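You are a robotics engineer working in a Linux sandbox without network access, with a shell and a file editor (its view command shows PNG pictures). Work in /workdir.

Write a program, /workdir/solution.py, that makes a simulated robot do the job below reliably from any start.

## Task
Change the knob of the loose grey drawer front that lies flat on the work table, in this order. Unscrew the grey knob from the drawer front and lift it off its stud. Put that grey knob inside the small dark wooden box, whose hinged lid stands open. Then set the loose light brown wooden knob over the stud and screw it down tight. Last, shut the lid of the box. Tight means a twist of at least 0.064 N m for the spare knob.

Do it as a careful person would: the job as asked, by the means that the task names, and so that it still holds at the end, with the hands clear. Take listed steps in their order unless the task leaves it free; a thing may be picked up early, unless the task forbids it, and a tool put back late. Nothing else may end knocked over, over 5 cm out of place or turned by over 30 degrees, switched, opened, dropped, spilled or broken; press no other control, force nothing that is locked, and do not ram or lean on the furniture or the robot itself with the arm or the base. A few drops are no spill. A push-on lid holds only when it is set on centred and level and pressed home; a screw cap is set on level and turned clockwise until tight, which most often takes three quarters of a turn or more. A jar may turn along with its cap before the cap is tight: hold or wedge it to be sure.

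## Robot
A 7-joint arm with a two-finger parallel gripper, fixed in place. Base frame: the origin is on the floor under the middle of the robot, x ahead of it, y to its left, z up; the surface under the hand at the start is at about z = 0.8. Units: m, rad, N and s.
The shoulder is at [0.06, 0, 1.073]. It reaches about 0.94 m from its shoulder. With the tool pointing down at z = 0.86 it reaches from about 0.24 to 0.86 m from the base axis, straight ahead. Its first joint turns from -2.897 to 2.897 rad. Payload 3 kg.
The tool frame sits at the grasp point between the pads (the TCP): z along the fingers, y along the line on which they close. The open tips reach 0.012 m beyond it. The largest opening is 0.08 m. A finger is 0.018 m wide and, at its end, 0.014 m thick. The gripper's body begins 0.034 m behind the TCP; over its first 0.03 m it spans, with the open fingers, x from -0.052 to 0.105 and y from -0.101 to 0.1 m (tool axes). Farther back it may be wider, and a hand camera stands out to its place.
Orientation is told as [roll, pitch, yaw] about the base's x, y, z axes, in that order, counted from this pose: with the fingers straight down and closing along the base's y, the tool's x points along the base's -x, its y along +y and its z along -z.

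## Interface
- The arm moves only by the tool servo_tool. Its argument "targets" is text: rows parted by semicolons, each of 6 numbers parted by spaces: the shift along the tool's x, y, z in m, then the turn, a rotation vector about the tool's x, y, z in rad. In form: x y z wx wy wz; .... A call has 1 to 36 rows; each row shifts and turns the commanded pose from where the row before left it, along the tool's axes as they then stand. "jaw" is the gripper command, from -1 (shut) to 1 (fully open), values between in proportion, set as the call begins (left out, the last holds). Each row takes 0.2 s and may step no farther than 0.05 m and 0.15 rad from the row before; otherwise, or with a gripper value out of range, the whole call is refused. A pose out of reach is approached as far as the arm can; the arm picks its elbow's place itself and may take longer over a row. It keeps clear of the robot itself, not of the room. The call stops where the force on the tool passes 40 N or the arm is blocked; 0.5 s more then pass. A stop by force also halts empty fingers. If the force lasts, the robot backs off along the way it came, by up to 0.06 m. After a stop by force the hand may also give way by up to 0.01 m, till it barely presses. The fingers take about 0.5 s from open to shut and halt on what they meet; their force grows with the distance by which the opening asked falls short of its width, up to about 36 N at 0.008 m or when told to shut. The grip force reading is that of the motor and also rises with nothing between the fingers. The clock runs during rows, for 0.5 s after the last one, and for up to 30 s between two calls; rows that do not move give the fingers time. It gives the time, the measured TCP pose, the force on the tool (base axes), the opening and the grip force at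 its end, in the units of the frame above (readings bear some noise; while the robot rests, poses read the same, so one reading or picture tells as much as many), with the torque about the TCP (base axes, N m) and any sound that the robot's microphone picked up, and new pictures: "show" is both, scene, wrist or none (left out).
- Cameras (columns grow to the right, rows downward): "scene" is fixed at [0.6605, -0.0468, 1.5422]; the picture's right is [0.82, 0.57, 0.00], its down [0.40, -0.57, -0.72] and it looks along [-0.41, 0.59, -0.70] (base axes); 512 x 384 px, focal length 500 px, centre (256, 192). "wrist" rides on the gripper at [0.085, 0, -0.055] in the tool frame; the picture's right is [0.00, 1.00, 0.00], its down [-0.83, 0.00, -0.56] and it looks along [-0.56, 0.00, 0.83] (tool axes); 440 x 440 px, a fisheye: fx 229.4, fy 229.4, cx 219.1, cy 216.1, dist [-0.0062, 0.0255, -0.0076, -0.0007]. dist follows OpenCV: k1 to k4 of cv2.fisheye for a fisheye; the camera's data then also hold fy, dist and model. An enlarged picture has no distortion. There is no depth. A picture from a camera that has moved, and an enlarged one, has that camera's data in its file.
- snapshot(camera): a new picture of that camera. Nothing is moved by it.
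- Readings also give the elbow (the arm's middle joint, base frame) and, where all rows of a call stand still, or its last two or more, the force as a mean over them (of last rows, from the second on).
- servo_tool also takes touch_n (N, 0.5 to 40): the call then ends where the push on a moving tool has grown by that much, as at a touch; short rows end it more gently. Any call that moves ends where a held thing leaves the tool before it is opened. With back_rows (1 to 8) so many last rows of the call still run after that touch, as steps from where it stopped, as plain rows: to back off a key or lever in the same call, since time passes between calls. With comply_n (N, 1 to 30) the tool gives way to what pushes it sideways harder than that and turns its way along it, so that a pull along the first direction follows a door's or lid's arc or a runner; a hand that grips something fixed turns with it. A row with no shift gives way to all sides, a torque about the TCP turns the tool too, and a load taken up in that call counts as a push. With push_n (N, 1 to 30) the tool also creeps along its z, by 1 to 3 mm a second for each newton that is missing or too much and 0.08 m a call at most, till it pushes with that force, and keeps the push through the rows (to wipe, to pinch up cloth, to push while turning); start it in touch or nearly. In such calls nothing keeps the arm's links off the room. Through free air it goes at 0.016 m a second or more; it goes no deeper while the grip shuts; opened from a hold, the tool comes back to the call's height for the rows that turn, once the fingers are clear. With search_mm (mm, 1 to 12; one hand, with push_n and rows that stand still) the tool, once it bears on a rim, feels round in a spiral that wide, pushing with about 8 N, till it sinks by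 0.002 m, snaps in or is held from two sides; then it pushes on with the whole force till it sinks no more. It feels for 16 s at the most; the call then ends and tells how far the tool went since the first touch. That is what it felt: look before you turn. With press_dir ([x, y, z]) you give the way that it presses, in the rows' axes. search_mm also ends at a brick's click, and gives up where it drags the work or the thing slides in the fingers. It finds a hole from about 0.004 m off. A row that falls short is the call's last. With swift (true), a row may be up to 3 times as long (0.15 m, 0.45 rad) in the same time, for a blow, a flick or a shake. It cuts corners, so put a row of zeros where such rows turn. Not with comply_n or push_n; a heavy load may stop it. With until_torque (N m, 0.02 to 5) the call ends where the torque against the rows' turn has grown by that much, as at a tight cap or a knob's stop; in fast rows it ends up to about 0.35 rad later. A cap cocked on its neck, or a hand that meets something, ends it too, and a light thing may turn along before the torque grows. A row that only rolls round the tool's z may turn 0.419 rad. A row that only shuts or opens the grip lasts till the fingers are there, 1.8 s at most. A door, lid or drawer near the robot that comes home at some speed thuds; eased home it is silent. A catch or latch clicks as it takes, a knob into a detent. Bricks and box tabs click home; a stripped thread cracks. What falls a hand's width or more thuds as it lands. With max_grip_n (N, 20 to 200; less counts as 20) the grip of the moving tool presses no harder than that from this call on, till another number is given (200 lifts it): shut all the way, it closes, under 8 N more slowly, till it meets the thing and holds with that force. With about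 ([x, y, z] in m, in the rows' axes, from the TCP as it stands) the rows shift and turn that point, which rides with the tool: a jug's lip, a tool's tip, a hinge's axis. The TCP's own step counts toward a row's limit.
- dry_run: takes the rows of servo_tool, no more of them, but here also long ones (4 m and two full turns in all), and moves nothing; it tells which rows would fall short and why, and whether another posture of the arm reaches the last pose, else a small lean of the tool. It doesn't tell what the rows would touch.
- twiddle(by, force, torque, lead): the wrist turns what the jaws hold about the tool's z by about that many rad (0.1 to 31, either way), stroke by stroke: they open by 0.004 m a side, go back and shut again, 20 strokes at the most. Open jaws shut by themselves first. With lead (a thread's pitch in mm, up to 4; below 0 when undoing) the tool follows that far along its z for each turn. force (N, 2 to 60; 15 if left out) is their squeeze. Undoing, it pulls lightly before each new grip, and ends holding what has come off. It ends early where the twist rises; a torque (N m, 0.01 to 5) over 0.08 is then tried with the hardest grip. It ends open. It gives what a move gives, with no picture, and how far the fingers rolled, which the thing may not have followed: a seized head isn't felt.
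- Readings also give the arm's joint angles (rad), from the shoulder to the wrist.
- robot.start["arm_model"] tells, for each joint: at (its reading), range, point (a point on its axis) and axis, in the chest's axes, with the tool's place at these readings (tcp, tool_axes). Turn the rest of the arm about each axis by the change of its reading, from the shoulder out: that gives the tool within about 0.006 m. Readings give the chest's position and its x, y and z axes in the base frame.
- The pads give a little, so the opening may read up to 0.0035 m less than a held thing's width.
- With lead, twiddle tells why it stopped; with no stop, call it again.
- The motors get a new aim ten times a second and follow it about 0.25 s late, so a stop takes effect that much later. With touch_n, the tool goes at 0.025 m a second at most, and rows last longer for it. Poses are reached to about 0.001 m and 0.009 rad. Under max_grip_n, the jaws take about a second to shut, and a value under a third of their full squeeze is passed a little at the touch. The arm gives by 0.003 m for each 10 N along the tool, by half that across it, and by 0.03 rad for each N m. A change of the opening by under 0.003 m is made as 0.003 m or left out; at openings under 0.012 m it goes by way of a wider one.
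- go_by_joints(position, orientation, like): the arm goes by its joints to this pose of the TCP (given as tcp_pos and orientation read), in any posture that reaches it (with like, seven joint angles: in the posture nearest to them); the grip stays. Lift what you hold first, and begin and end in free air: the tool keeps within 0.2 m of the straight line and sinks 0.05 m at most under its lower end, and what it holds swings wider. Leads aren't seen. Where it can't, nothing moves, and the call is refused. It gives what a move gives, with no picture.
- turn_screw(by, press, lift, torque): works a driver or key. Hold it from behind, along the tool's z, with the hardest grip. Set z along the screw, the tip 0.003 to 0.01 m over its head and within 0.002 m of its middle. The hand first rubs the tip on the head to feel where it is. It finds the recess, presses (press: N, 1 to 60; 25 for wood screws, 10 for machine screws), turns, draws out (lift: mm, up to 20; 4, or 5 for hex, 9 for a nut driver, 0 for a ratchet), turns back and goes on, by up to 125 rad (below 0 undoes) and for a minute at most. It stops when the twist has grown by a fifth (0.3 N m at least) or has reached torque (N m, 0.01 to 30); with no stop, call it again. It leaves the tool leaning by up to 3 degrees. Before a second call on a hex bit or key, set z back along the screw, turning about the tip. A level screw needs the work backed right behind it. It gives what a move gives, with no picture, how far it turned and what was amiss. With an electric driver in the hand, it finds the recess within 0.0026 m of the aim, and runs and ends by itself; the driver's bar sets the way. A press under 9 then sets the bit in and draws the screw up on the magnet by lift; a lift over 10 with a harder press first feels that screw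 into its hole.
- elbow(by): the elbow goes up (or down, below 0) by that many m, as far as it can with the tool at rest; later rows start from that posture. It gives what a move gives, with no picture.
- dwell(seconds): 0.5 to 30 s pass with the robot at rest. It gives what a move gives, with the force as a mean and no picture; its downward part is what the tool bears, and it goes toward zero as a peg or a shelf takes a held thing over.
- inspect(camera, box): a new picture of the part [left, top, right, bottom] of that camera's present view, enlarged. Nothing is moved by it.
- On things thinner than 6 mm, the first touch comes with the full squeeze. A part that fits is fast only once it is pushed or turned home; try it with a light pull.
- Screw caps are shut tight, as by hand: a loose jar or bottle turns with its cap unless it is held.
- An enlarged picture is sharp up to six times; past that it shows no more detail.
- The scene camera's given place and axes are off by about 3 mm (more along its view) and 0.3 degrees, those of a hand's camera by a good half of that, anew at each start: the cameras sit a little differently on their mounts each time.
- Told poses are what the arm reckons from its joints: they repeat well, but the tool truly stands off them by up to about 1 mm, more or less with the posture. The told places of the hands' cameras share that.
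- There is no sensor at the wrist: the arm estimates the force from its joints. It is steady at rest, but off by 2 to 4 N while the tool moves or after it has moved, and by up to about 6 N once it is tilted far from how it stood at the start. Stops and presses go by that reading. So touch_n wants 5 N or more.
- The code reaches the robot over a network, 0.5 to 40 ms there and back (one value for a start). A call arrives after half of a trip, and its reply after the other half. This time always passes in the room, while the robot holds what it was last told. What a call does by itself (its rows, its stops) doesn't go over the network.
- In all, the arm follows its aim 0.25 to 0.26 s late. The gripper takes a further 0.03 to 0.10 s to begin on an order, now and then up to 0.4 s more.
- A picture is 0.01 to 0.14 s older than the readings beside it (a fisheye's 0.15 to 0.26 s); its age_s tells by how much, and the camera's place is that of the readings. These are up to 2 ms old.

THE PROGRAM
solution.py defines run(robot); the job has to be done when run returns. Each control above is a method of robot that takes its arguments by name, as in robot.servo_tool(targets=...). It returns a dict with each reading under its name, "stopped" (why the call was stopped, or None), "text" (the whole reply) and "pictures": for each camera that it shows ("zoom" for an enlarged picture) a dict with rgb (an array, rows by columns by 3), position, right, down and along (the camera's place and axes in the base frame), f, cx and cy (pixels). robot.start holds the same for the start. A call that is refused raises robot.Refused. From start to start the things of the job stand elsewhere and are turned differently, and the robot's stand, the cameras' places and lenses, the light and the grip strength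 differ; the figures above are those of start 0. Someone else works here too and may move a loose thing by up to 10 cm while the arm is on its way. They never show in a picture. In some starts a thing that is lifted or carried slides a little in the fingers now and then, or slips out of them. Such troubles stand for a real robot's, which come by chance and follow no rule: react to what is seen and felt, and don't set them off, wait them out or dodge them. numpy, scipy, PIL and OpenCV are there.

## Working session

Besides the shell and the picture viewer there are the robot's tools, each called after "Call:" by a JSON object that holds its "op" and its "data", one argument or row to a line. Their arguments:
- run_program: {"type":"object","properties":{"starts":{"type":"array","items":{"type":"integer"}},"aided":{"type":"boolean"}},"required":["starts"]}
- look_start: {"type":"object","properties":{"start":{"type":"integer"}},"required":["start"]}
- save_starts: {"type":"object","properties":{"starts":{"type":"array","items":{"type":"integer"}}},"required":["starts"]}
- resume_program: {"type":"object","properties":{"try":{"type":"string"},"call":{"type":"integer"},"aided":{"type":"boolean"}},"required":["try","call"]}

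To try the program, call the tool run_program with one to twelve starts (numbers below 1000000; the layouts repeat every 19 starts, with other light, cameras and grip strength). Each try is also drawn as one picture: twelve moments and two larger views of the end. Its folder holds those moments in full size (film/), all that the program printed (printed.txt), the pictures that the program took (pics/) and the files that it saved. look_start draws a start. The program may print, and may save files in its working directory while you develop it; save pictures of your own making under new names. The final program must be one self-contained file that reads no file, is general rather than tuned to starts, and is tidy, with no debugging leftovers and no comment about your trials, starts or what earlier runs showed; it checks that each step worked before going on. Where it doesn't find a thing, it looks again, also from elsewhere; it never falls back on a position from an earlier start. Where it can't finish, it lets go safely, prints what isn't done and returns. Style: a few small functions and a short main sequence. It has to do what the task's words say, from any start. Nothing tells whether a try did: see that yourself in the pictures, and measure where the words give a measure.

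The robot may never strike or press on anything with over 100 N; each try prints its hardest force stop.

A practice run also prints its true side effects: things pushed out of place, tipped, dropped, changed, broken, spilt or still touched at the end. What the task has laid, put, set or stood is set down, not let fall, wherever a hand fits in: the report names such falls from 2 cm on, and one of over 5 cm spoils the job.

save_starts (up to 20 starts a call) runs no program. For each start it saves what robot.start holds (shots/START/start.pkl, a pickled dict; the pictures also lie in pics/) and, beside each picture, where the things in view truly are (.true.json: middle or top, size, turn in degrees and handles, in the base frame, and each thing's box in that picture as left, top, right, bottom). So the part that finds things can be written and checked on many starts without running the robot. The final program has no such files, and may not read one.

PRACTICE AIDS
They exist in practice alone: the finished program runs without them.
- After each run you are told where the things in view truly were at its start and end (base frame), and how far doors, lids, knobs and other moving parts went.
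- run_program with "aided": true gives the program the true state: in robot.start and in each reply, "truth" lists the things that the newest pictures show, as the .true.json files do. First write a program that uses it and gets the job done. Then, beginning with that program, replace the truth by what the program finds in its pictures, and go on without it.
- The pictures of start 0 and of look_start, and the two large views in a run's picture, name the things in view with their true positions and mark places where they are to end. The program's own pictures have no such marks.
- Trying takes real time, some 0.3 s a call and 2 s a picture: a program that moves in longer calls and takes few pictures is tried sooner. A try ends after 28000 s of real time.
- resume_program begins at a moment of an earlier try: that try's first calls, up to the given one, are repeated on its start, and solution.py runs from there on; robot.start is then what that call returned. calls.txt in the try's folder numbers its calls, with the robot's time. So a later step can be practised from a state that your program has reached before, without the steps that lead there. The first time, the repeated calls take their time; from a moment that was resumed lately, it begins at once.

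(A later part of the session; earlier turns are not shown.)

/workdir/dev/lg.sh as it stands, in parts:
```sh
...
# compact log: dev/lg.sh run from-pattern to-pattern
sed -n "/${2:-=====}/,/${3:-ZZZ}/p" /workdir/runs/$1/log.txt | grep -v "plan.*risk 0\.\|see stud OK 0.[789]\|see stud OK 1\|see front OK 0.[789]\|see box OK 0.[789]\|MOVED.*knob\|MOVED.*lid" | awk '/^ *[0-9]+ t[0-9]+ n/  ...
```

```bash
cd /workdir; cl() { sed 's/; the commanded.*//; s/  */ /g' | cut -c1-${1:-150}; }; for d in runs/025*; do grep -h mismatch $d/log.txt | awk '{printf "%s%s", $2, (NR%2?"/":"  ")}'; echo; done; sed -n '/===== calibrate/,$p' runs/025_start103/log.txt | grep "see stud\|pic.*zoom\|plan 4" | head -18 | cl; echo; sed -n '/held thing/,$p' runs/025_start101/log.txt | grep -m1 -B18 "met some" | cl; grep -h "see stud" runs/02[15]*/log.txt | awk '{print $3,$4}' | cut -d/ -f1 | sort -k2 | uniq -c | awk '{printf "%s:%s ", $3,$1}'
```

```text
15.5/13.2  19.4/11.1  13.9/7.9  15.3/11.2  17.4/11.7  10.7/20.6  
16.8/6.5  15.4/6.5  15.4/5.9  12.3/7.4  15.2/8.5  6.2/13.6  10.4/6.6  
16.9/15.9  16.6/12.3  16.5/14.7  16.3/12.0  15.4/7.5  9.2/20.2  
17.6/15.8  16.6/14.9  17.5/15.0  18.2/12.1  15.5/13.4  14.4/16.3  13.8/4.9  
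15.8/12.6  17.6/15.1  17.6/15.3  16.1/13.1  18.5/15.8  15.0/18.0  12.4/7.5  
16.5/15.3  16.2/14.0  17.6/14.6  18.1/13.4  18.1/16.1  15.1/17.2  12.7/6.6  
15.2/11.0  17.0/8.5  15.1/6.8  14.4/12.2  14.5/9.0  11.8/16.9  
12.4/8.1  13.2/7.3  15.7/7.9  18.2/7.5  13.2/9.3  11.0/18.3  12.5/7.9  
 plan 44 risk 0.00 top 1.050 to [0.25 0.66 1.04 4.14 0. 0. ] 0.1s
221 pic p29 zoom
 see stud OK 0.74/0.00 err 2.3 0.8 0.0
 plan 4 risk 0.00 top 0.885 to [ 0.27 0.72 0.89 1.24 0. -0. ] 0.0s
224 pic p30 zoom
 see stud OK 0.62/0.00 err 2.3 0.4 0.0
227 pic p31 zoom
 see stud OK 0.93/0.00 err 2.6 0.8 0.0
230 pic p32 zoom
 see stud OK 0.83/0.00 err 1.1 0.9 0.0
233 pic p33 zoom
 see stud NONE 0.40/0.00 err 0.6 0.5 0.0
242 pic p35 zoom
 see stud OK 0.83/0.00 err 2.3 0.9 0.0
 plan 4 risk 0.00 top 0.885 to [ 0.29 0.71 0.89 0.94 0. -0. ] 0.0s
245 pic p36 zoom
 see stud NONE 0.42/0.00 err 1.7 0.3 0.0
254 pic p38 zoom

 plan 5 risk 0.00 top 1.039 to [0.25 0.65 0.91 4.04 0. 0. ] 0.0s
273 t483 n6 [0.2495, 0.6553, 0.9051] [0.0, 0.0, -2.243] F [2.4, 0.0, -0.2] T 0.0 w 0.0555 q7 -2.52 
274 t484 n3 [0.2488, 0.6542, 0.9051] [0.0, 0.0, -2.243] F [1.5, 0.8, 1.0] T 0.08 w 0.0555 q7 -2.52 
275 pic p44 zoom
 see stud OK 0.85/0.00 err -0.0 1.0 0.0
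 plan 12 risk 0.00 top 1.250 to [0.28 0.58 1.25 4.34 0. 0. ] 0.0s
276 t487 n13 [0.2817, 0.5778, 1.2509] [0.002, 0.007, -1.943] F [1.6, -0.5, 2.8] T 0.08 w 0.0555 q7 -3.03 
277 t488 n3 [0.2831, 0.579, 1.2496] [0.0, -0.004, -1.943] F [0.3, -0.1, -1.6] T 0.11 w 0.0555 q7 -3.028 
278 pic p45 wrist
 see spare OK 0.80/0.60 err -1.3 3.0 1.2 tilt 155/139
 plan 2 risk 0.15 top 0.906 to [ 0.27 0.63 0.91 0.6 0. -0. ] 0.4s
 plan 31 risk 0.00 top 1.250 to [0.27 0.63 0.91 0.6 0. 0. ] 0.1s
279 t509 n32 [0.2663, 0.6255, 0.9075] [-0.003, 0.002, 0.604] F [0.3, 0.1, -0.2] T -0.02 w 0.0555 q7 0.726 
280 t510 n3 [0.2655, 0.6261, 0.9064] [-0.004, 0.002, 0.606] F [1.0, 0.6, 0.0] T 0.07 w 0.0555 q7 0.726 
281 pic p46 zoom
 see spare OK 0.92/0.00 err 1.6 1.4 1.2 tilt 155/139
282 t512 n4 [0.2691, 0.6245, 0.8855] [0.007, -0.005, 0.606] F [0.5, -0.1, 0.2] T 0.1 w 0.0555 q7 0.723 
283 t514 n12 {'touch_n': 7} [0.2686, 0.6241, 0.8512] [0.006, -0.002, 0.604] F [2.0, 0.4, 1.5] T -0.03 w 0.0555 q7 0.733 stopped in row 12: the force o
## screw_on: the hand met something
0.11:1 0.13:2 0.14:1 0.15:3 0.16:2 0.18:1 0.19:2 0.20:2 0.21:5 0.22:3 0.23:1 0.29:1 0.38:2 0.40:3 0.41:1 0.42:3 0.43:1 0.44:1 0.47:1 0.49:1 0.56:1 0.58:2 0.60:4 0.62:3 0.63:1 0.67:1 0.69:2 0.70:2 0.72:1 0.74:2 0.75:2 0.76:2 0.77:1 0.78:2 0.80:3 0.81:2 0.82:1 0.83:5 0.84:5 0.85:5 0.86:2 0.87:2 0.88:3 0.89:4 0.90:7 0.91:8 0.92:10 0.93:14 0.94:11 0.95:15 0.96:9 0.97:12 0.98:7 0.99:4 1.00:1 
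```

```bash
cd /workdir; ls src dev; wc -l src/*.py; cat src/a_head.py src/b_see.py
```

```text
dev:
base.py
build.sh
col.py
e1.py
e2.py
e3.py
e4.py
e5.py
e6.py
e7.py
e8.py
hand.py
hm.py
lg.sh
meas.py
mont.py
ms.py
o1.py
o10.py
o11.py
o12.py
o13.py
o14.py
o15.py
o16.py
o17.py
o18.py
o19.py
o2.py
o20.py
o21.py
o22.py
o23.py
o24.py
o25.py
o3.py
o4.py
o5.py
o6.py
o7.py
o8.py
o9.py
off.py
probe.py
prof.py
q1.py
reach.py
s1.py
see0.py
short.py
sub.py
t1.py
t2.py
torture.py

src:
a_head.py
b_see.py
c_plan.py
d_hand.py
e_steps.py
old_c_plan.txt
  139 src/a_head.py
  237 src/b_see.py
   92 src/c_plan.py
  169 src/d_hand.py
  429 src/e_steps.py
 1066 total
"""Swap the knob of a loose drawer front, stow the old knob in a box and shut the box."""
from contextlib import suppress
from itertools import chain, product, takewhile
from typing import NamedTuple

import cv2
import numpy as np
from numpy.linalg import norm
from scipy import ndimage
from scipy.spatial.transform import Rotation

UP = np.array([0.0, 0.0, 1.0])
STILL = np.zeros(6)
SHOULDER = np.array([0.06, 0.0, 1.073])
TABLE = 0.8
LEDGE = TABLE + 0.0195      # round the drawer front's raised panel
PANEL = TABLE + 0.0275
STUD_TIP = TABLE + 0.0395
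RIM = 0.075                 # height of the box without its lid
LID_OPEN = np.radians(100)
STEM = 0.026                # from a knob's foot to the middle of its head
LEAD = 0.0007 / (2 * np.pi)  # of the thread, per radian
THREAD = 0.011              # the length of it that a knob takes up
TIGHT = 0.064
PRESS = 0.003               # how far the hand bears down on a knob, to keep the front still


class Mishap(Exception):
    """Something went wrong that another attempt may put right."""


# Geometry

class Pose(NamedTuple):
    place: np.ndarray
    axes: np.ndarray = np.eye(3)

    def apply(self, points):
        return self.place + np.asarray(points) @ self.axes.T

    def local(self, points):
        return (points - self.place) @ self.axes

    def then(self, other):
        return Pose(self.apply(other.place), self.axes @ other.axes)

    def inverse(self):
        return Pose(-self.place @ self.axes, self.axes.T)

    def nudged(self, step):
        """Shifted by step[:3] and turned by step[3:], both in base axes."""
        return Pose(self.place + step[:3], rotation(step[3:]) @ self.axes)


def rotation(vector):
    return Rotation.from_rotvec(vector).as_matrix()


def unit(vector):
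    return vector / norm(vector)


def heading(angle):
    return np.array([np.cos(angle), np.sin(angle), 0.0])


def direction(vector):
    return np.arctan2(vector[1], vector[0])


def tilt_of(axis, other=UP):
    return np.arccos(np.clip(axis @ other, -1, 1))


def at_height(place, height):
    return np.r_[place[:2], height]


def wrap(angle, about=0.0):
    return (angle - about + np.pi) % (2 * np.pi) - np.pi + about


def turned(yaw, tip=0.0):
    """Axes whose z is tipped from the vertical towards the heading yaw."""
    return rotation(yaw * UP) @ rotation([0, tip, 0])


def lattice(*ticks):
    return np.stack(np.meshgrid(*ticks, indexing='ij'), -1).reshape(-1, len(ticks))


def lathe(*profile):
    """Points on a turned part, from (radius, height) pairs in mm."""
    return np.array([r * heading(a) + h * UP for r, h in profile
                     for a in np.arange(36) * np.pi / 18]) / 1000


# The things. A shape is a list of convex parts. A knob's origin is the middle of its head,
# and the box's x points from its hinge to its front.

class Thing(NamedTuple):
    name: str
    shape: list
    colour: tuple   # weights of lightness, warmth and tint that set it off from its ground
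    least: float    # the agreement from which it counts as seen
    stances: list   # the ways it may rest


def on_lid(points, angle):
    """Box coordinates of points given from the hinge of a lid that is open by angle."""
    return Pose(np.array([-0.051, 0, RIM]), turned(0, -angle)).apply(points)


def all_round(step, stop=360, height=0.0, tip=0.0):
    return [Pose(height * UP, turned(yaw, tip)) for yaw in np.radians(np.arange(0, stop, step))]


KNOB = [part - STEM * UP for part in (
    lathe((11.5, 0), (8.1, 9.5)), lathe((8.1, 9.5), (9, 14.5)),
    lathe((9, 14.5), (17.5, 21.2), (18.2, 26.4), (18, 28.9), (15.2, 32.2), (13.7, 33.3), (5, 35)))]
RESTING = [Pose(STEM * UP), Pose(0.009 * UP, turned(0, np.pi)),
           *all_round(20, height=0.018, tip=1.2), *all_round(20, height=0.018, tip=1.55),
           *all_round(45, height=0.013, tip=2.7)]
FRONT = Thing('drawer front', [lattice((-0.142, 0.142), (-0.075, 0.075), (0, 0.018))],
              (0, -5, 0), 0.63, all_round(6, 180))
BOX = Thing('box', [lattice((-0.049, 0.049), (-0.074, 0.074), (0, RIM - 0.003)),
                    on_lid(lattice((0, 0.1), (-0.074, 0.074), (0.001, 0.012)), LID_OPEN),
                    on_lid(lattice((0.1, 0.115), (-0.015, 0.015), (0.005, 0.008)), LID_OPEN)],
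            (-1.4, 0, 0), 0.58, all_round(10))
OLD = Thing('grey knob', KNOB, (0, -4, 0), 0.3, RESTING)
OLD_ON_FRONT = OLD._replace(colour=(0, 0, 0), least=0.2)
OLD_IN_BOX = OLD._replace(colour=(2, 0, 0), least=0.5)
NEWCOMER = OLD._replace(colour=(0, 0, 6), least=0.45)
SPARE = Thing('wooden knob', KNOB, (0, 2.9, 0), 0.66, RESTING)
HELD = SPARE._replace(shape=[part + STEM * UP for part in KNOB], least=0.52)
TAB = Thing('tab', [lattice((-0.0075, 0.0075), (-0.015, 0.015), (0, 0.003))], (0.8, 2, 0), 0.5, [])
STUD = Thing('stud', [lathe((2, 0))], (4, 0, 0), 0.55, [Pose(np.zeros(3))])


# Seeing

def camera_axes(pic):
    return np.array([pic['right'], pic['down'], pic['along']])


def project(pic, points):
    seen = (points - pic['position']) @ camera_axes(pic).T
    if pic.get('model') == 'fisheye':
        aside = norm(seen[..., :2], axis=-1) + 1e-12
        angle = np.arctan2(aside, seen[..., 2])
        scale = angle * np.polyval([*pic['dist'][::-1], 1], angle ** 2) / aside
    else:
        scale = 1 / np.maximum(seen[..., 2], 1e-6)
    focal = pic['f'], pic.get('fy', pic['f'])
    return seen[..., :2] * scale[..., None] * focal + (pic['cx'], pic['cy'])


def rays(view, pixels):
    flat = (pixels - (view['cx'], view['cy'])) / view['f']
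    return flat @ camera_axes(view)[:2] + view['along']


def sample(image, pixels):
    """The image at rows of pixels, NaN outside it."""
    return cv2.remap(image, pixels.astype(np.float32), None, cv2.INTER_LINEAR,
                     borderMode=cv2.BORDER_CONSTANT, borderValue=(np.nan,) * 4)


def blur(image, sigma):
    return cv2.GaussianBlur(image, (0, 0), sigma)


def tones(pic):
    """Lightness, warmth and tint on a log scale; NaN at a fisheye's rim and on the fingers."""
    mix = np.float32([[1 / 3, 1 / 3, 1 / 3], [1, 0, -1], [0.5, -1, 0.5]])
    image = np.log(pic['rgb'].astype(np.float32) + 8) @ mix.T
    if pic.get('model') == 'fisheye':
        down, right = (np.indices(image.shape[:2]).T - (pic['cy'], pic['cx'])).T / pic['f']
        image[(np.hypot(down, right) > 1.04) | (down > 0.24)] = np.nan
    return image


def changes(pic, before, spots):
    """The picture with, in place of its tint, how far it differs from an earlier like one."""
    warp = cv2.estimateAffine2D(project(before, spots), project(pic, spots))[0]
    earlier = cv2.warpAffine(before['tones'], warp, pic['tones'].shape[1::-1])
    change = blur(pic['tones'] - earlier, 0.8)
    change = norm((change - np.nanmedian(change, (0, 1))) * np.float32([0.7, 1, 1]), axis=2)
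    return dict(pic, tones=np.dstack([pic['tones'][..., :2], change]))


def mismatch(before, after, pixels, moved):
    """How far the fine detail at pixels of one picture differs from that at others of the next."""
    first, second = (sample(blur(pic['tones'], 1) - blur(pic['tones'], 3), where[None])
                     for pic, where in ((before, pixels), (after, moved)))
    return np.nanmean(np.abs(first - second))


def crop(pic, centre, radius, grain):
    """An undistorted view of all within radius of centre, with pixels no finer than grain."""
    along, distance = unit(centre - pic['position']), norm(centre - pic['position'])
    right = unit(np.cross(pic['down'], along))
    focal = min(distance / grain, 2 * pic['f'])
    half = int(focal * radius / distance)
    view = dict(position=pic['position'], right=right, down=np.cross(along, right), along=along,
                f=focal, cx=half, cy=half)
    pixels = project(pic, pic['position'] + rays(view, np.indices((2 * half + 1,) * 2).T))
    return dict(view, tones=sample(blur(pic['tones'], max(0.5, 0.5 * pic['f'] / focal)), pixels))


def extent(shape):
    """The middle of a shape and the radius that holds it."""
    points = np.vstack(shape)
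    middle = (points.min(0) + points.max(0)) / 2
    return middle, norm(points - middle, axis=1).max()


def edge_field(image):
    """Edge directions as doubled angles, scaled by the squared slope."""
    dy, dx = np.nan_to_num(np.gradient(np.atleast_3d(blur(image, 0.7)), axis=(0, 1)))
    return np.dstack([(dx * dx - dy * dy).sum(2), (2 * dx * dy).sum(2)])


def evidence(view, colour):
    """Per pixel, how well it has the colour and which way an edge runs through it."""
    field = edge_field(view['tones'])
    field /= norm(field, axis=2, keepdims=True) + 0.02 ** 2
    likeness = np.ma.masked_invalid(view['tones'] @ colour)
    likeness = (likeness - np.ma.median(likeness)).filled(0).clip(-0.4, 1)
    return np.dstack([likeness, field]).astype(np.float32)


def template(view, shape, pose):
    """Weights that score evidence as 1 where the shape stands at this pose and as 0 for none."""
    mask = np.zeros(view['tones'].shape[:2], np.uint8)
    for part in shape:
        corners = np.int32(16 * project(view, pose.apply(part)).clip(-1e4, 1e4))
        cv2.fillConvexPoly(mask, cv2.convexHull(corners), 1, shift=4)
    mask = np.float32(mask)
    band, field = cv2.dilate(mask, np.ones((9, 9))) - mask, edge_field(mask)
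    return np.dstack([mask / (mask.sum() + 1) - band / (band.sum() + 1),
                      field / (norm(field, axis=2).sum() + 1e-3)]) / 2


def agreement(pic, thing, pose):
    middle, radius = extent(thing.shape)
    view = crop(pic, pose.apply(middle), 1.4 * radius, radius / 30)
    return float((evidence(view, thing.colour) * template(view, thing.shape, pose)).sum())


def candidates(pic, thing, spot, reach):
    """The best matches of the thing's stances within reach of a spot, as (score, pose)."""
    middle, radius = extent(thing.shape)
    centre = spot + thing.stances[0].apply(middle * UP)
    if np.isnan(sample(pic['tones'], project(pic, centre[None, None]))).any():
        return []
    view = crop(pic, centre, 1.4 * radius + reach, radius / 30)
    seen, matches = evidence(view, thing.colour), []
    margin = int(view['cx'] * reach / (1.4 * radius + reach))
    for stance in thing.stances:
        pose = Pose(stance.place + spot, stance.axes)
        weights = template(view, thing.shape, pose)[margin:-margin, margin:-margin]
        _, score, _, corner = cv2.minMaxLoc(cv2.matchTemplate(seen, weights, cv2.TM_CCORR))
        start = pose.apply(middle)
        ray = rays(view, project(view, start) + corner - margin)
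        end = view['position'] + ray * (start - view['position'])[2] / ray[2]
        matches.append((score, Pose(pose.place + end - start, pose.axes)))
    return best(matches, 3)


def best(matches, count):
    return sorted(matches, key=lambda match: -match[0])[:count]


def outline(view, shape, pose):
    """Points on the shape that form its outline in a view, and the outline's normals."""
    hulls, points, normals = [], [], []
    for part in map(pose.apply, shape):
        pixels = project(view, part)
        ring = cv2.convexHull(pixels.astype(np.float32), returnPoints=False)[:, 0]
        ring = np.r_[ring, ring[0]]
        sides = np.diff(pixels[ring], axis=0)
        run = np.r_[0, norm(sides, axis=1).cumsum()]
        outward = sides[:, ::-1] * (1, -1) / np.diff(run)[:, None]
        hulls.append((outward, (outward * pixels[ring[1:]]).sum(1)))
        stops = np.arange(1, run[-1], 3)
        points.append(np.stack([np.interp(stops, run, axis) for axis in part[ring].T], 1))
        normals.append(outward[np.searchsorted(run, stops) - 1])
    points, normals = np.vstack(points), np.vstack(normals)
    covering = sum((project(view, points) @ n.T - offsets).max(1) < 0.5 for n, offsets in hulls)
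    return points[covering == 1], normals[covering == 1]


def edge_votes(view, shape, pose, steps):
    """A function that rates mixes of the steps by how well they lay the outline on edges."""
    points, normals = outline(view, shape, pose)
    pixels = project(view, points)
    moved = [project(view, pose.nudged(step / 100).apply(pose.local(points))) for step in steps]
    gain = 100 * ((np.array(moved) - pixels) * normals).sum(2)
    reach = int(np.abs(gain).sum(0).max()) + 4
    across = np.arange(-reach, reach + 0.1, 0.5)
    lines = sample(view['tones'], pixels[:, None] + across[:, None] * normals[:, None])
    slopes = np.nan_to_num(lines[:, 4:] - lines[:, :-4]) * np.float32([1, 2, 2])
    strength = norm(cv2.blur(slopes, (1, 3)), axis=2)
    strength /= cv2.dilate(strength, np.ones((1, 17))) + 0.08

    def rate(mixes):
        index = np.rint(2 * (mixes @ gain + reach) - 2).astype(int)
        return strength[np.arange(len(points)), index].mean(1)
    return rate


def refine(pic, shape, pose, steps):
    """Fit the outline to the picture's edges, moving the pose by up to each of the steps."""
    (middle, radius), rng = extent(shape), np.random.default_rng(0)
    view = crop(pic, pose.apply(middle), 1.2 * radius + np.abs(steps[:, :3]).max(), radius / 90)
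    for scale in (1, 0.4, 0.15):
        rate = edge_votes(view, shape, pose, steps * scale)
        mixes = rng.uniform(-1, 1, (3000, len(steps)))
        for _ in range(6):
            mixes = mixes[np.argsort(-rate(mixes))[:30]]
            brood = mixes + mixes.std(0) * rng.normal(0, 0.5, (20, *mixes.shape))
            mixes = np.vstack([mixes, *brood.clip(-1, 1)])
        pose = pose.nudged(scale * mixes[0] @ steps)
    return pose


def fit(pic, thing, poses, steps):
    """The poses at which the thing is seen once they have been refined, the best first."""
    poses = [refine(pic, thing.shape, pose, steps) for pose in poses]
    matches = best([(agreement(pic, thing, pose), pose) for pose in poses], len(poses))
    return [pose for score, pose in matches if score > thing.least]


def sightings(pic, thing, spots, reach=0.065, depth=0.0):
    """The poses at which a picture seems to show the thing near the spots, the best first."""
    rough = best([match for spot in spots for match in candidates(pic, thing, spot, reach)], 12)
    shift = 0.07 * extent(thing.shape)[1] + 0.0007
    steps = np.vstack([np.diag([shift, shift, 0, 0, 0, 0.12 * (len(thing.stances) > 1)]),
                       np.r_[depth * unit(spots[0] - pic['position']), 0, 0, 0]])
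    return fit(pic, thing, [pose for _, pose in rough], steps[steps.any(1)])


def locate(pic, thing, spot, **limits):
    """The pose at which a picture shows the thing near a spot, or None."""
    return next(iter(sightings(pic, thing, [spot], **limits)), None)


def ground(centre, radius, step=0.1):
    """Spots on the table around a place, within the arm's range."""
    ticks = np.arange(-(radius // step), radius // step + 1) * step
    spots = lattice(centre[0] + ticks, centre[1] + ticks, [TABLE])
    return spots[np.abs(norm((spots - SHOULDER)[:, :2], axis=1) - 0.62) < 0.33]


def bare(pic, centre):
    """1 where a picture shows dull ground like the table's, 0 on what is bright or colourful."""
    table = sample(pic['tones'], project(pic, ground(centre, 0.3, 0.01)[None]))[0]
    light, warmth, tint = (blur(pic['tones'], 0.7) - np.nanmedian(table, 0)).transpose(2, 0, 1)
    mask = np.float32((light < 0.6) & (np.abs(warmth + 0.07) < 0.38) & (np.abs(tint) < 0.17))
    mask = cv2.erode(cv2.dilate(mask, np.ones((3, 3))), np.ones((5, 5)))
    return np.where(np.isnan(light), light, mask)


def clutter(pics, centre):
    """Points above the table through which none of the pictures shows bare ground."""
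    ticks = np.arange(-0.45, 0.45, 0.01)
    points = lattice(centre[0] + ticks, centre[1] + ticks, TABLE + np.arange(0.04, 0.3, 0.015))
    points = points.reshape(len(ticks), -1, 3)
    views = [sample(bare(pic, centre), project(pic, points)) for pic in pics]
    taken = (np.nansum(views, 0) < 0.9) & (np.isfinite(views).sum(0) > 1)
    taken &= norm((points - SHOULDER)[..., :2], axis=2) > 0.5
    lumps = ndimage.label(taken.reshape(len(ticks), len(ticks), -1))[0].reshape(taken.shape)
    return points[taken & (np.bincount(lumps.ravel())[lumps] > 60)]
```

```bash
cd /workdir; cat src/c_plan.py src/d_hand.py
```

```text
# Keeping clear. A setting of the hand is x, y, z, its yaw and its tip about x and y.

# Blocks as low corner, high corner and rounding. In tool axes: the gripper's body in two parts,
# the camera's bracket, the flange and the fingers. The wrist has axes of its own.
HAND = [((-0.03, -0.102, -0.105), (0.03, 0.102, -0.034), 0),
        ((-0.03, -0.085, -0.15), (0.03, 0.085, -0.105), 0),
        ((-0.052, -0.02, -0.1), (0.105, 0.02, -0.036), 0),
        ((0, 0, -0.2), (0, 0, -0.15), 0.046),
        ((-0.01, -0.045, -0.034), (0.01, 0.045, 0.012), 0)]
WRIST = (-0.05, -0.08, 0), (0.04, 0, 0), 0.052
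CORNERS = np.vstack([lattice(*zip(low, high)) for low, high, _ in HAND[:3]])
BOX_TOP = np.vstack([lattice(np.linspace(-0.05, 0.05, 11), np.linspace(-0.075, 0.075, 16), [RIM]),
                     on_lid(lattice(np.linspace(0, 0.1, 11), np.linspace(-0.075, 0.075, 16),
                                    (0, 0.012)), LID_OPEN), *BOX.shape[2:]])
FRONT_TOP = lattice(np.linspace(-0.14, 0.14, 15), np.linspace(-0.07, 0.07, 8), [PANEL - TABLE])


def tool_at(setting):
    """The tool's pose: fingers down and camera opposite the yaw's heading, then tipped."""
    return Pose(setting[:3], rotation([*setting[4:], 0]) @ turned(setting[3], np.pi))


def setting_of(tool, near):
    """The setting for a pose of the tool, with the yaw closest to near."""
    tip = np.cross(tool.axes[:, 2], UP) / np.sinc(np.arccos(min(-tool.axes[2, 2], 1)) / np.pi)
    return np.r_[tool.place, wrap(direction(-rotation(-tip) @ tool.axes[:, 0]), near), tip[:2]]


def leaning(place, yaw, lean=0.0):
    """A setting whose fingers lean towards the yaw's heading."""
    return np.r_[place, yaw, lean * heading(yaw - np.pi / 2)[:2]]


def backed(setting, distance):
    return np.r_[tool_at(setting).apply(-distance * UP), setting[3:]]


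def raised(setting, height):
    return backed(setting, max(0, height - setting[2]) / np.cos(norm(setting[4:])))


def lifts(setting, height):
    """Two ways up to a height: back along the fingers, or straight up while righting the hand."""
    return raised(setting, height), raised(leaning(setting[:3], setting[3]), height)


def easy_yaw(place):
    """The yaw that leaves the last joint in the middle of its range."""
    return direction(place - SHOULDER) + 0.85


def attitudes(place):
    """Settings at a place, each with a small cost for how far it winds up the last joint."""
    return [(0.02 * turn ** 2, leaning(place, easy_yaw(place) + turn, lean))
            for turn, lean in lattice(np.linspace(-2.9, 2.9, 59), np.linspace(-0.7, 0.7, 15))]


def at_box(box, point):
    """A setting at a point in box coordinates, with the hand's back towards the lid."""
    return leaning(box.apply(point), wrap(direction(-box.axes[:, 0]), easy_yaw(box.place)))


def between(*stations, pace=0.035):
    """Settings along straight legs, close enough to each other to be rows."""
    way = []
    for start, goal in zip(stations, stations[1:]):
        count = max(norm((goal - start)[:3]) / pace, norm((goal - start)[3:]) / 0.125)
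        way.extend(np.linspace(start, goal, int(count) + 2) if count else [])
    return way or [stations[-1]]


def wrist(tool):
    along = tool.axes[:, 2]
    flange = tool.place - 0.207 * along
    side = unit(np.cross(along, flange - SHOULDER))
    out = np.cross(side, along)
    return Pose(flange - 0.088 * out, np.array([out, side, along]).T)


def distances(points, low, high, rounding):
    beyond = np.maximum(low - points, points - high)
    return norm(beyond.clip(0), axis=1) + beyond.max(1).clip(None, 0) - rounding


def gap(tool, points, count=1):
    """The mean distance between the hand and so many of the points that are nearest to it."""
    points = points[np.abs(points - tool.apply(-0.1 * UP)).max(1) < 0.25]
    gaps = np.min([distances(wrist(tool).local(points), *WRIST),
                   *(distances(tool.local(points), *block) for block in HAND)], axis=0)
    return np.sort(np.r_[gaps, np.ones(count)])[:count].mean()


# The robot

class Hand:
    def __init__(self, robot):
        self.robot, self.state, self.carrying = robot, robot.start, False

    @property
    def pose(self):
        axes = Rotation.from_euler('xyz', self.state['orientation']).as_matrix() @ turned(0, np.pi)
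        return Pose(np.array(self.state['tcp_pos']), axes)

    @property
    def setting(self):
        bearing = direction(self.pose.place - SHOULDER)
        return setting_of(self.pose, bearing - self.state['joint angles'][6])

    @property
    def holding(self):
        return self.carrying and self.state['gripper_width'] > 0.012

    def run(self, rows, **options):
        """Run rows; True if they ended early at a touch or twist that the options watch for."""
        for first in range(0, len(rows), 36):
            text = ';'.join(' '.join(f'{v:.5f}' for v in row) for row in rows[first:first + 36])
            self.state = self.robot.servo_tool(targets=text, **options)
            if self.state['stopped']:
                if 'asked' in self.state['stopped']:
                    return True
                raise Mishap(self.state['stopped'])
        return False

    def follow(self, way, **options):
        poses = [self.pose, *map(tool_at, way)]
        steps = [a.inverse().then(b) for a, b in zip(poses, poses[1:])]
        return self.run([np.r_[step.place, Rotation.from_matrix(step.axes).as_rotvec()]
                         for step in steps] + [STILL], **options)

    def move(self, goal, pace=0.02):
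        self.follow(between(self.setting, goal, pace=pace))

    def feel(self, goal):
        """Move slowly and stop at a touch; tells how far short of the goal that was."""
        self.follow(between(self.setting, goal, pace=0.004), touch_n=7)
        return norm(goal[:3] - self.pose.place)

    def creep(self, goal):
        if self.feel(goal) > 0.004:
            raise Mishap('the hand met something')

    def rise(self, height):
        self.run([np.r_[height / 2 * self.pose.axes[2], 0, 0, 0]] * 2)

    def roll(self, angle, pace=0.4, **options):
        """Turn clockwise, as seen from above."""
        count = int(abs(angle) / pace) + 1
        return self.run([np.r_[np.zeros(5), angle / count]] * count, **options)

    def open(self, width=0.056):
        self.carrying = False
        self.run([STILL], jaw=width / 0.04 - 1)

    def grip(self, force=20):
        self.run([STILL], jaw=-1, max_grip_n=force)
        if not 0.012 < self.state['gripper_width'] < 0.045:
            raise Mishap('the fingers missed their hold')

    def back_off(self):
        """Let go of all but a knob that is being carried, and draw back."""
        self.run([STILL] * 3)
        if not self.holding:
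            self.open()
        self.move(raised(self.setting, 0.9))


class Cell:
    """What is known about the table: it finds things and keeps the hand clear of them."""

    def __init__(self, robot):
        self.robot, self.hand = robot, Hand(robot)
        self.known, self.clutter = {}, np.zeros((0, 3))
        self.bias = np.zeros(3)         # of the hand camera's told place, in tool axes
        self.gap = 0.0                  # between the drawer front and the knob on its stud
        self.survey, self.tried = [], []  # overview pictures; where a knob was sought in vain
        self.lots = np.random.default_rng(0)
        self.held = None                # the pose of a fetched knob, in tool axes
        self.lens, self.mount = robot.start['pictures']['wrist'], self.hand.pose

    def look(self, camera='wrist', box=None):
        reply = self.robot.inspect(camera=camera, box=box) if box else self.robot.snapshot(camera=camera)
        pic = reply['pictures']['zoom' if box else camera]
        shift = self.hand.pose.axes @ self.bias * (camera == 'wrist')
        return dict(pic, tones=tones(pic), position=np.array(pic['position']) - shift)

    def zoom(self, place, radius):
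        place = self.mount.apply(self.hand.pose.local(place))
        half = max(37, self.lens['f'] * radius / norm(place - self.lens['position']))
        middle = project(self.lens, place).clip(half, len(self.lens['rgb']) - half)
        return self.look(box=[int(edge) for edge in (*(middle - half), *(middle + half))])

    def look_from(self, station):
        self.go(station)
        return dict(self.look(), station=station)

    def overviews(self, bearings):
        """Pictures from high above: of the near part of the table, then of its far part."""
        for radius, lean, order in (0.62, 0, 1), (0.77, -0.4, -1):
            for bearing in bearings[::order]:
                place = at_height(SHOULDER + radius * heading(bearing), 1.25)
                yield self.look_from(leaning(place, bearing + np.pi, lean))

    def views(self, centre):
        """Pictures in which to seek a thing, each with the spots at which to seek it."""
        yield self.look(), ground(centre, 0.21)
        yield self.look('scene'), ground(centre, 0.9)
        for pic in self.overviews(direction(centre - SHOULDER) + np.array([0, -0.4, 0.4])):
            yield pic, ground(centre, 0.6)

    def find(self, thing, views=()):
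        """Look where the thing was, then all over the scene, then from other places."""
        for pic, spots in chain(views, self.views(self.known.get(thing.name, self.hand.pose).place)):
            for pose in sightings(pic, thing, spots):
                self.known[thing.name] = pose
                return pose
        raise Mishap(f'the {thing.name} is not to be seen')

    def risk(self, setting):
        """Zero with room to spare, 2 when things get tight and 20 when the hand may touch."""
        tool = tool_at(setting)
        want = [(0.03 - gap(tool, self.clutter, 4)) / 0.02,
                (TABLE + 0.015 - tool.apply(CORNERS)[:, 2].min()) / 0.008,
                (abs(norm(wrist(tool).place - SHOULDER) - 0.448) - 0.258) / 0.008]
        for thing, top, margin in (BOX, BOX_TOP, 0.03), (FRONT, FRONT_TOP, 0.008):
            if thing.name in self.known:
                want.append(2 - 2 * gap(tool, self.known[thing.name].apply(top)) / margin)
        want = np.maximum(want, 0)
        return (want ** 2 + want ** 4).sum()

    def safest(self, options):
        """Of the options, given as (cost, settings), the settings with the least cost and risk.

        Near ties are drawn by lot, so that a second attempt sees things from another side.
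        """
        least, choice = np.inf, None
        options = [(cost + self.lots.uniform(0, 0.025), way) for cost, way in options]
        for cost, way in sorted(options, key=lambda option: option[0]):
            if cost >= least:
                break
            risks = list(takewhile(lambda risk: cost + risk < least, map(self.risk, way)))
            if len(risks) == len(way) and cost + max(risks) + np.mean(risks) < least:
                least, choice = cost + max(risks) + np.mean(risks), way
        return choice

    def go(self, goal):
        """Back off, cross over low, if need be by a detour, and come in to the goal."""
        start, options = self.hand.setting, []
        across = np.r_[heading(direction(goal - start) + np.pi / 2), 0, 0, 0]
        for height, aside in lattice(np.arange(0.895, 1.2, 0.03), np.linspace(-0.24, 0.24, 7)):
            for up, down in product(lifts(start, height), lifts(goal, height)):
                out, back = up + aside * across, down + aside * across
                for corner in out, np.r_[out[:3], back[3:]], np.r_[back[:3], out[3:]]:
                    way = between(start, up, out, corner, back, down, goal)
                    options.append((height + 0.001 * len(way) + 0.2 * abs(aside), way))
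        way = self.safest(options)
        if max(map(self.risk, way)) > max(self.risk(start), self.risk(goal)) + 12:
            raise Mishap('there is no safe way')
        self.hand.follow(way)
        self.hand.move(goal)
```

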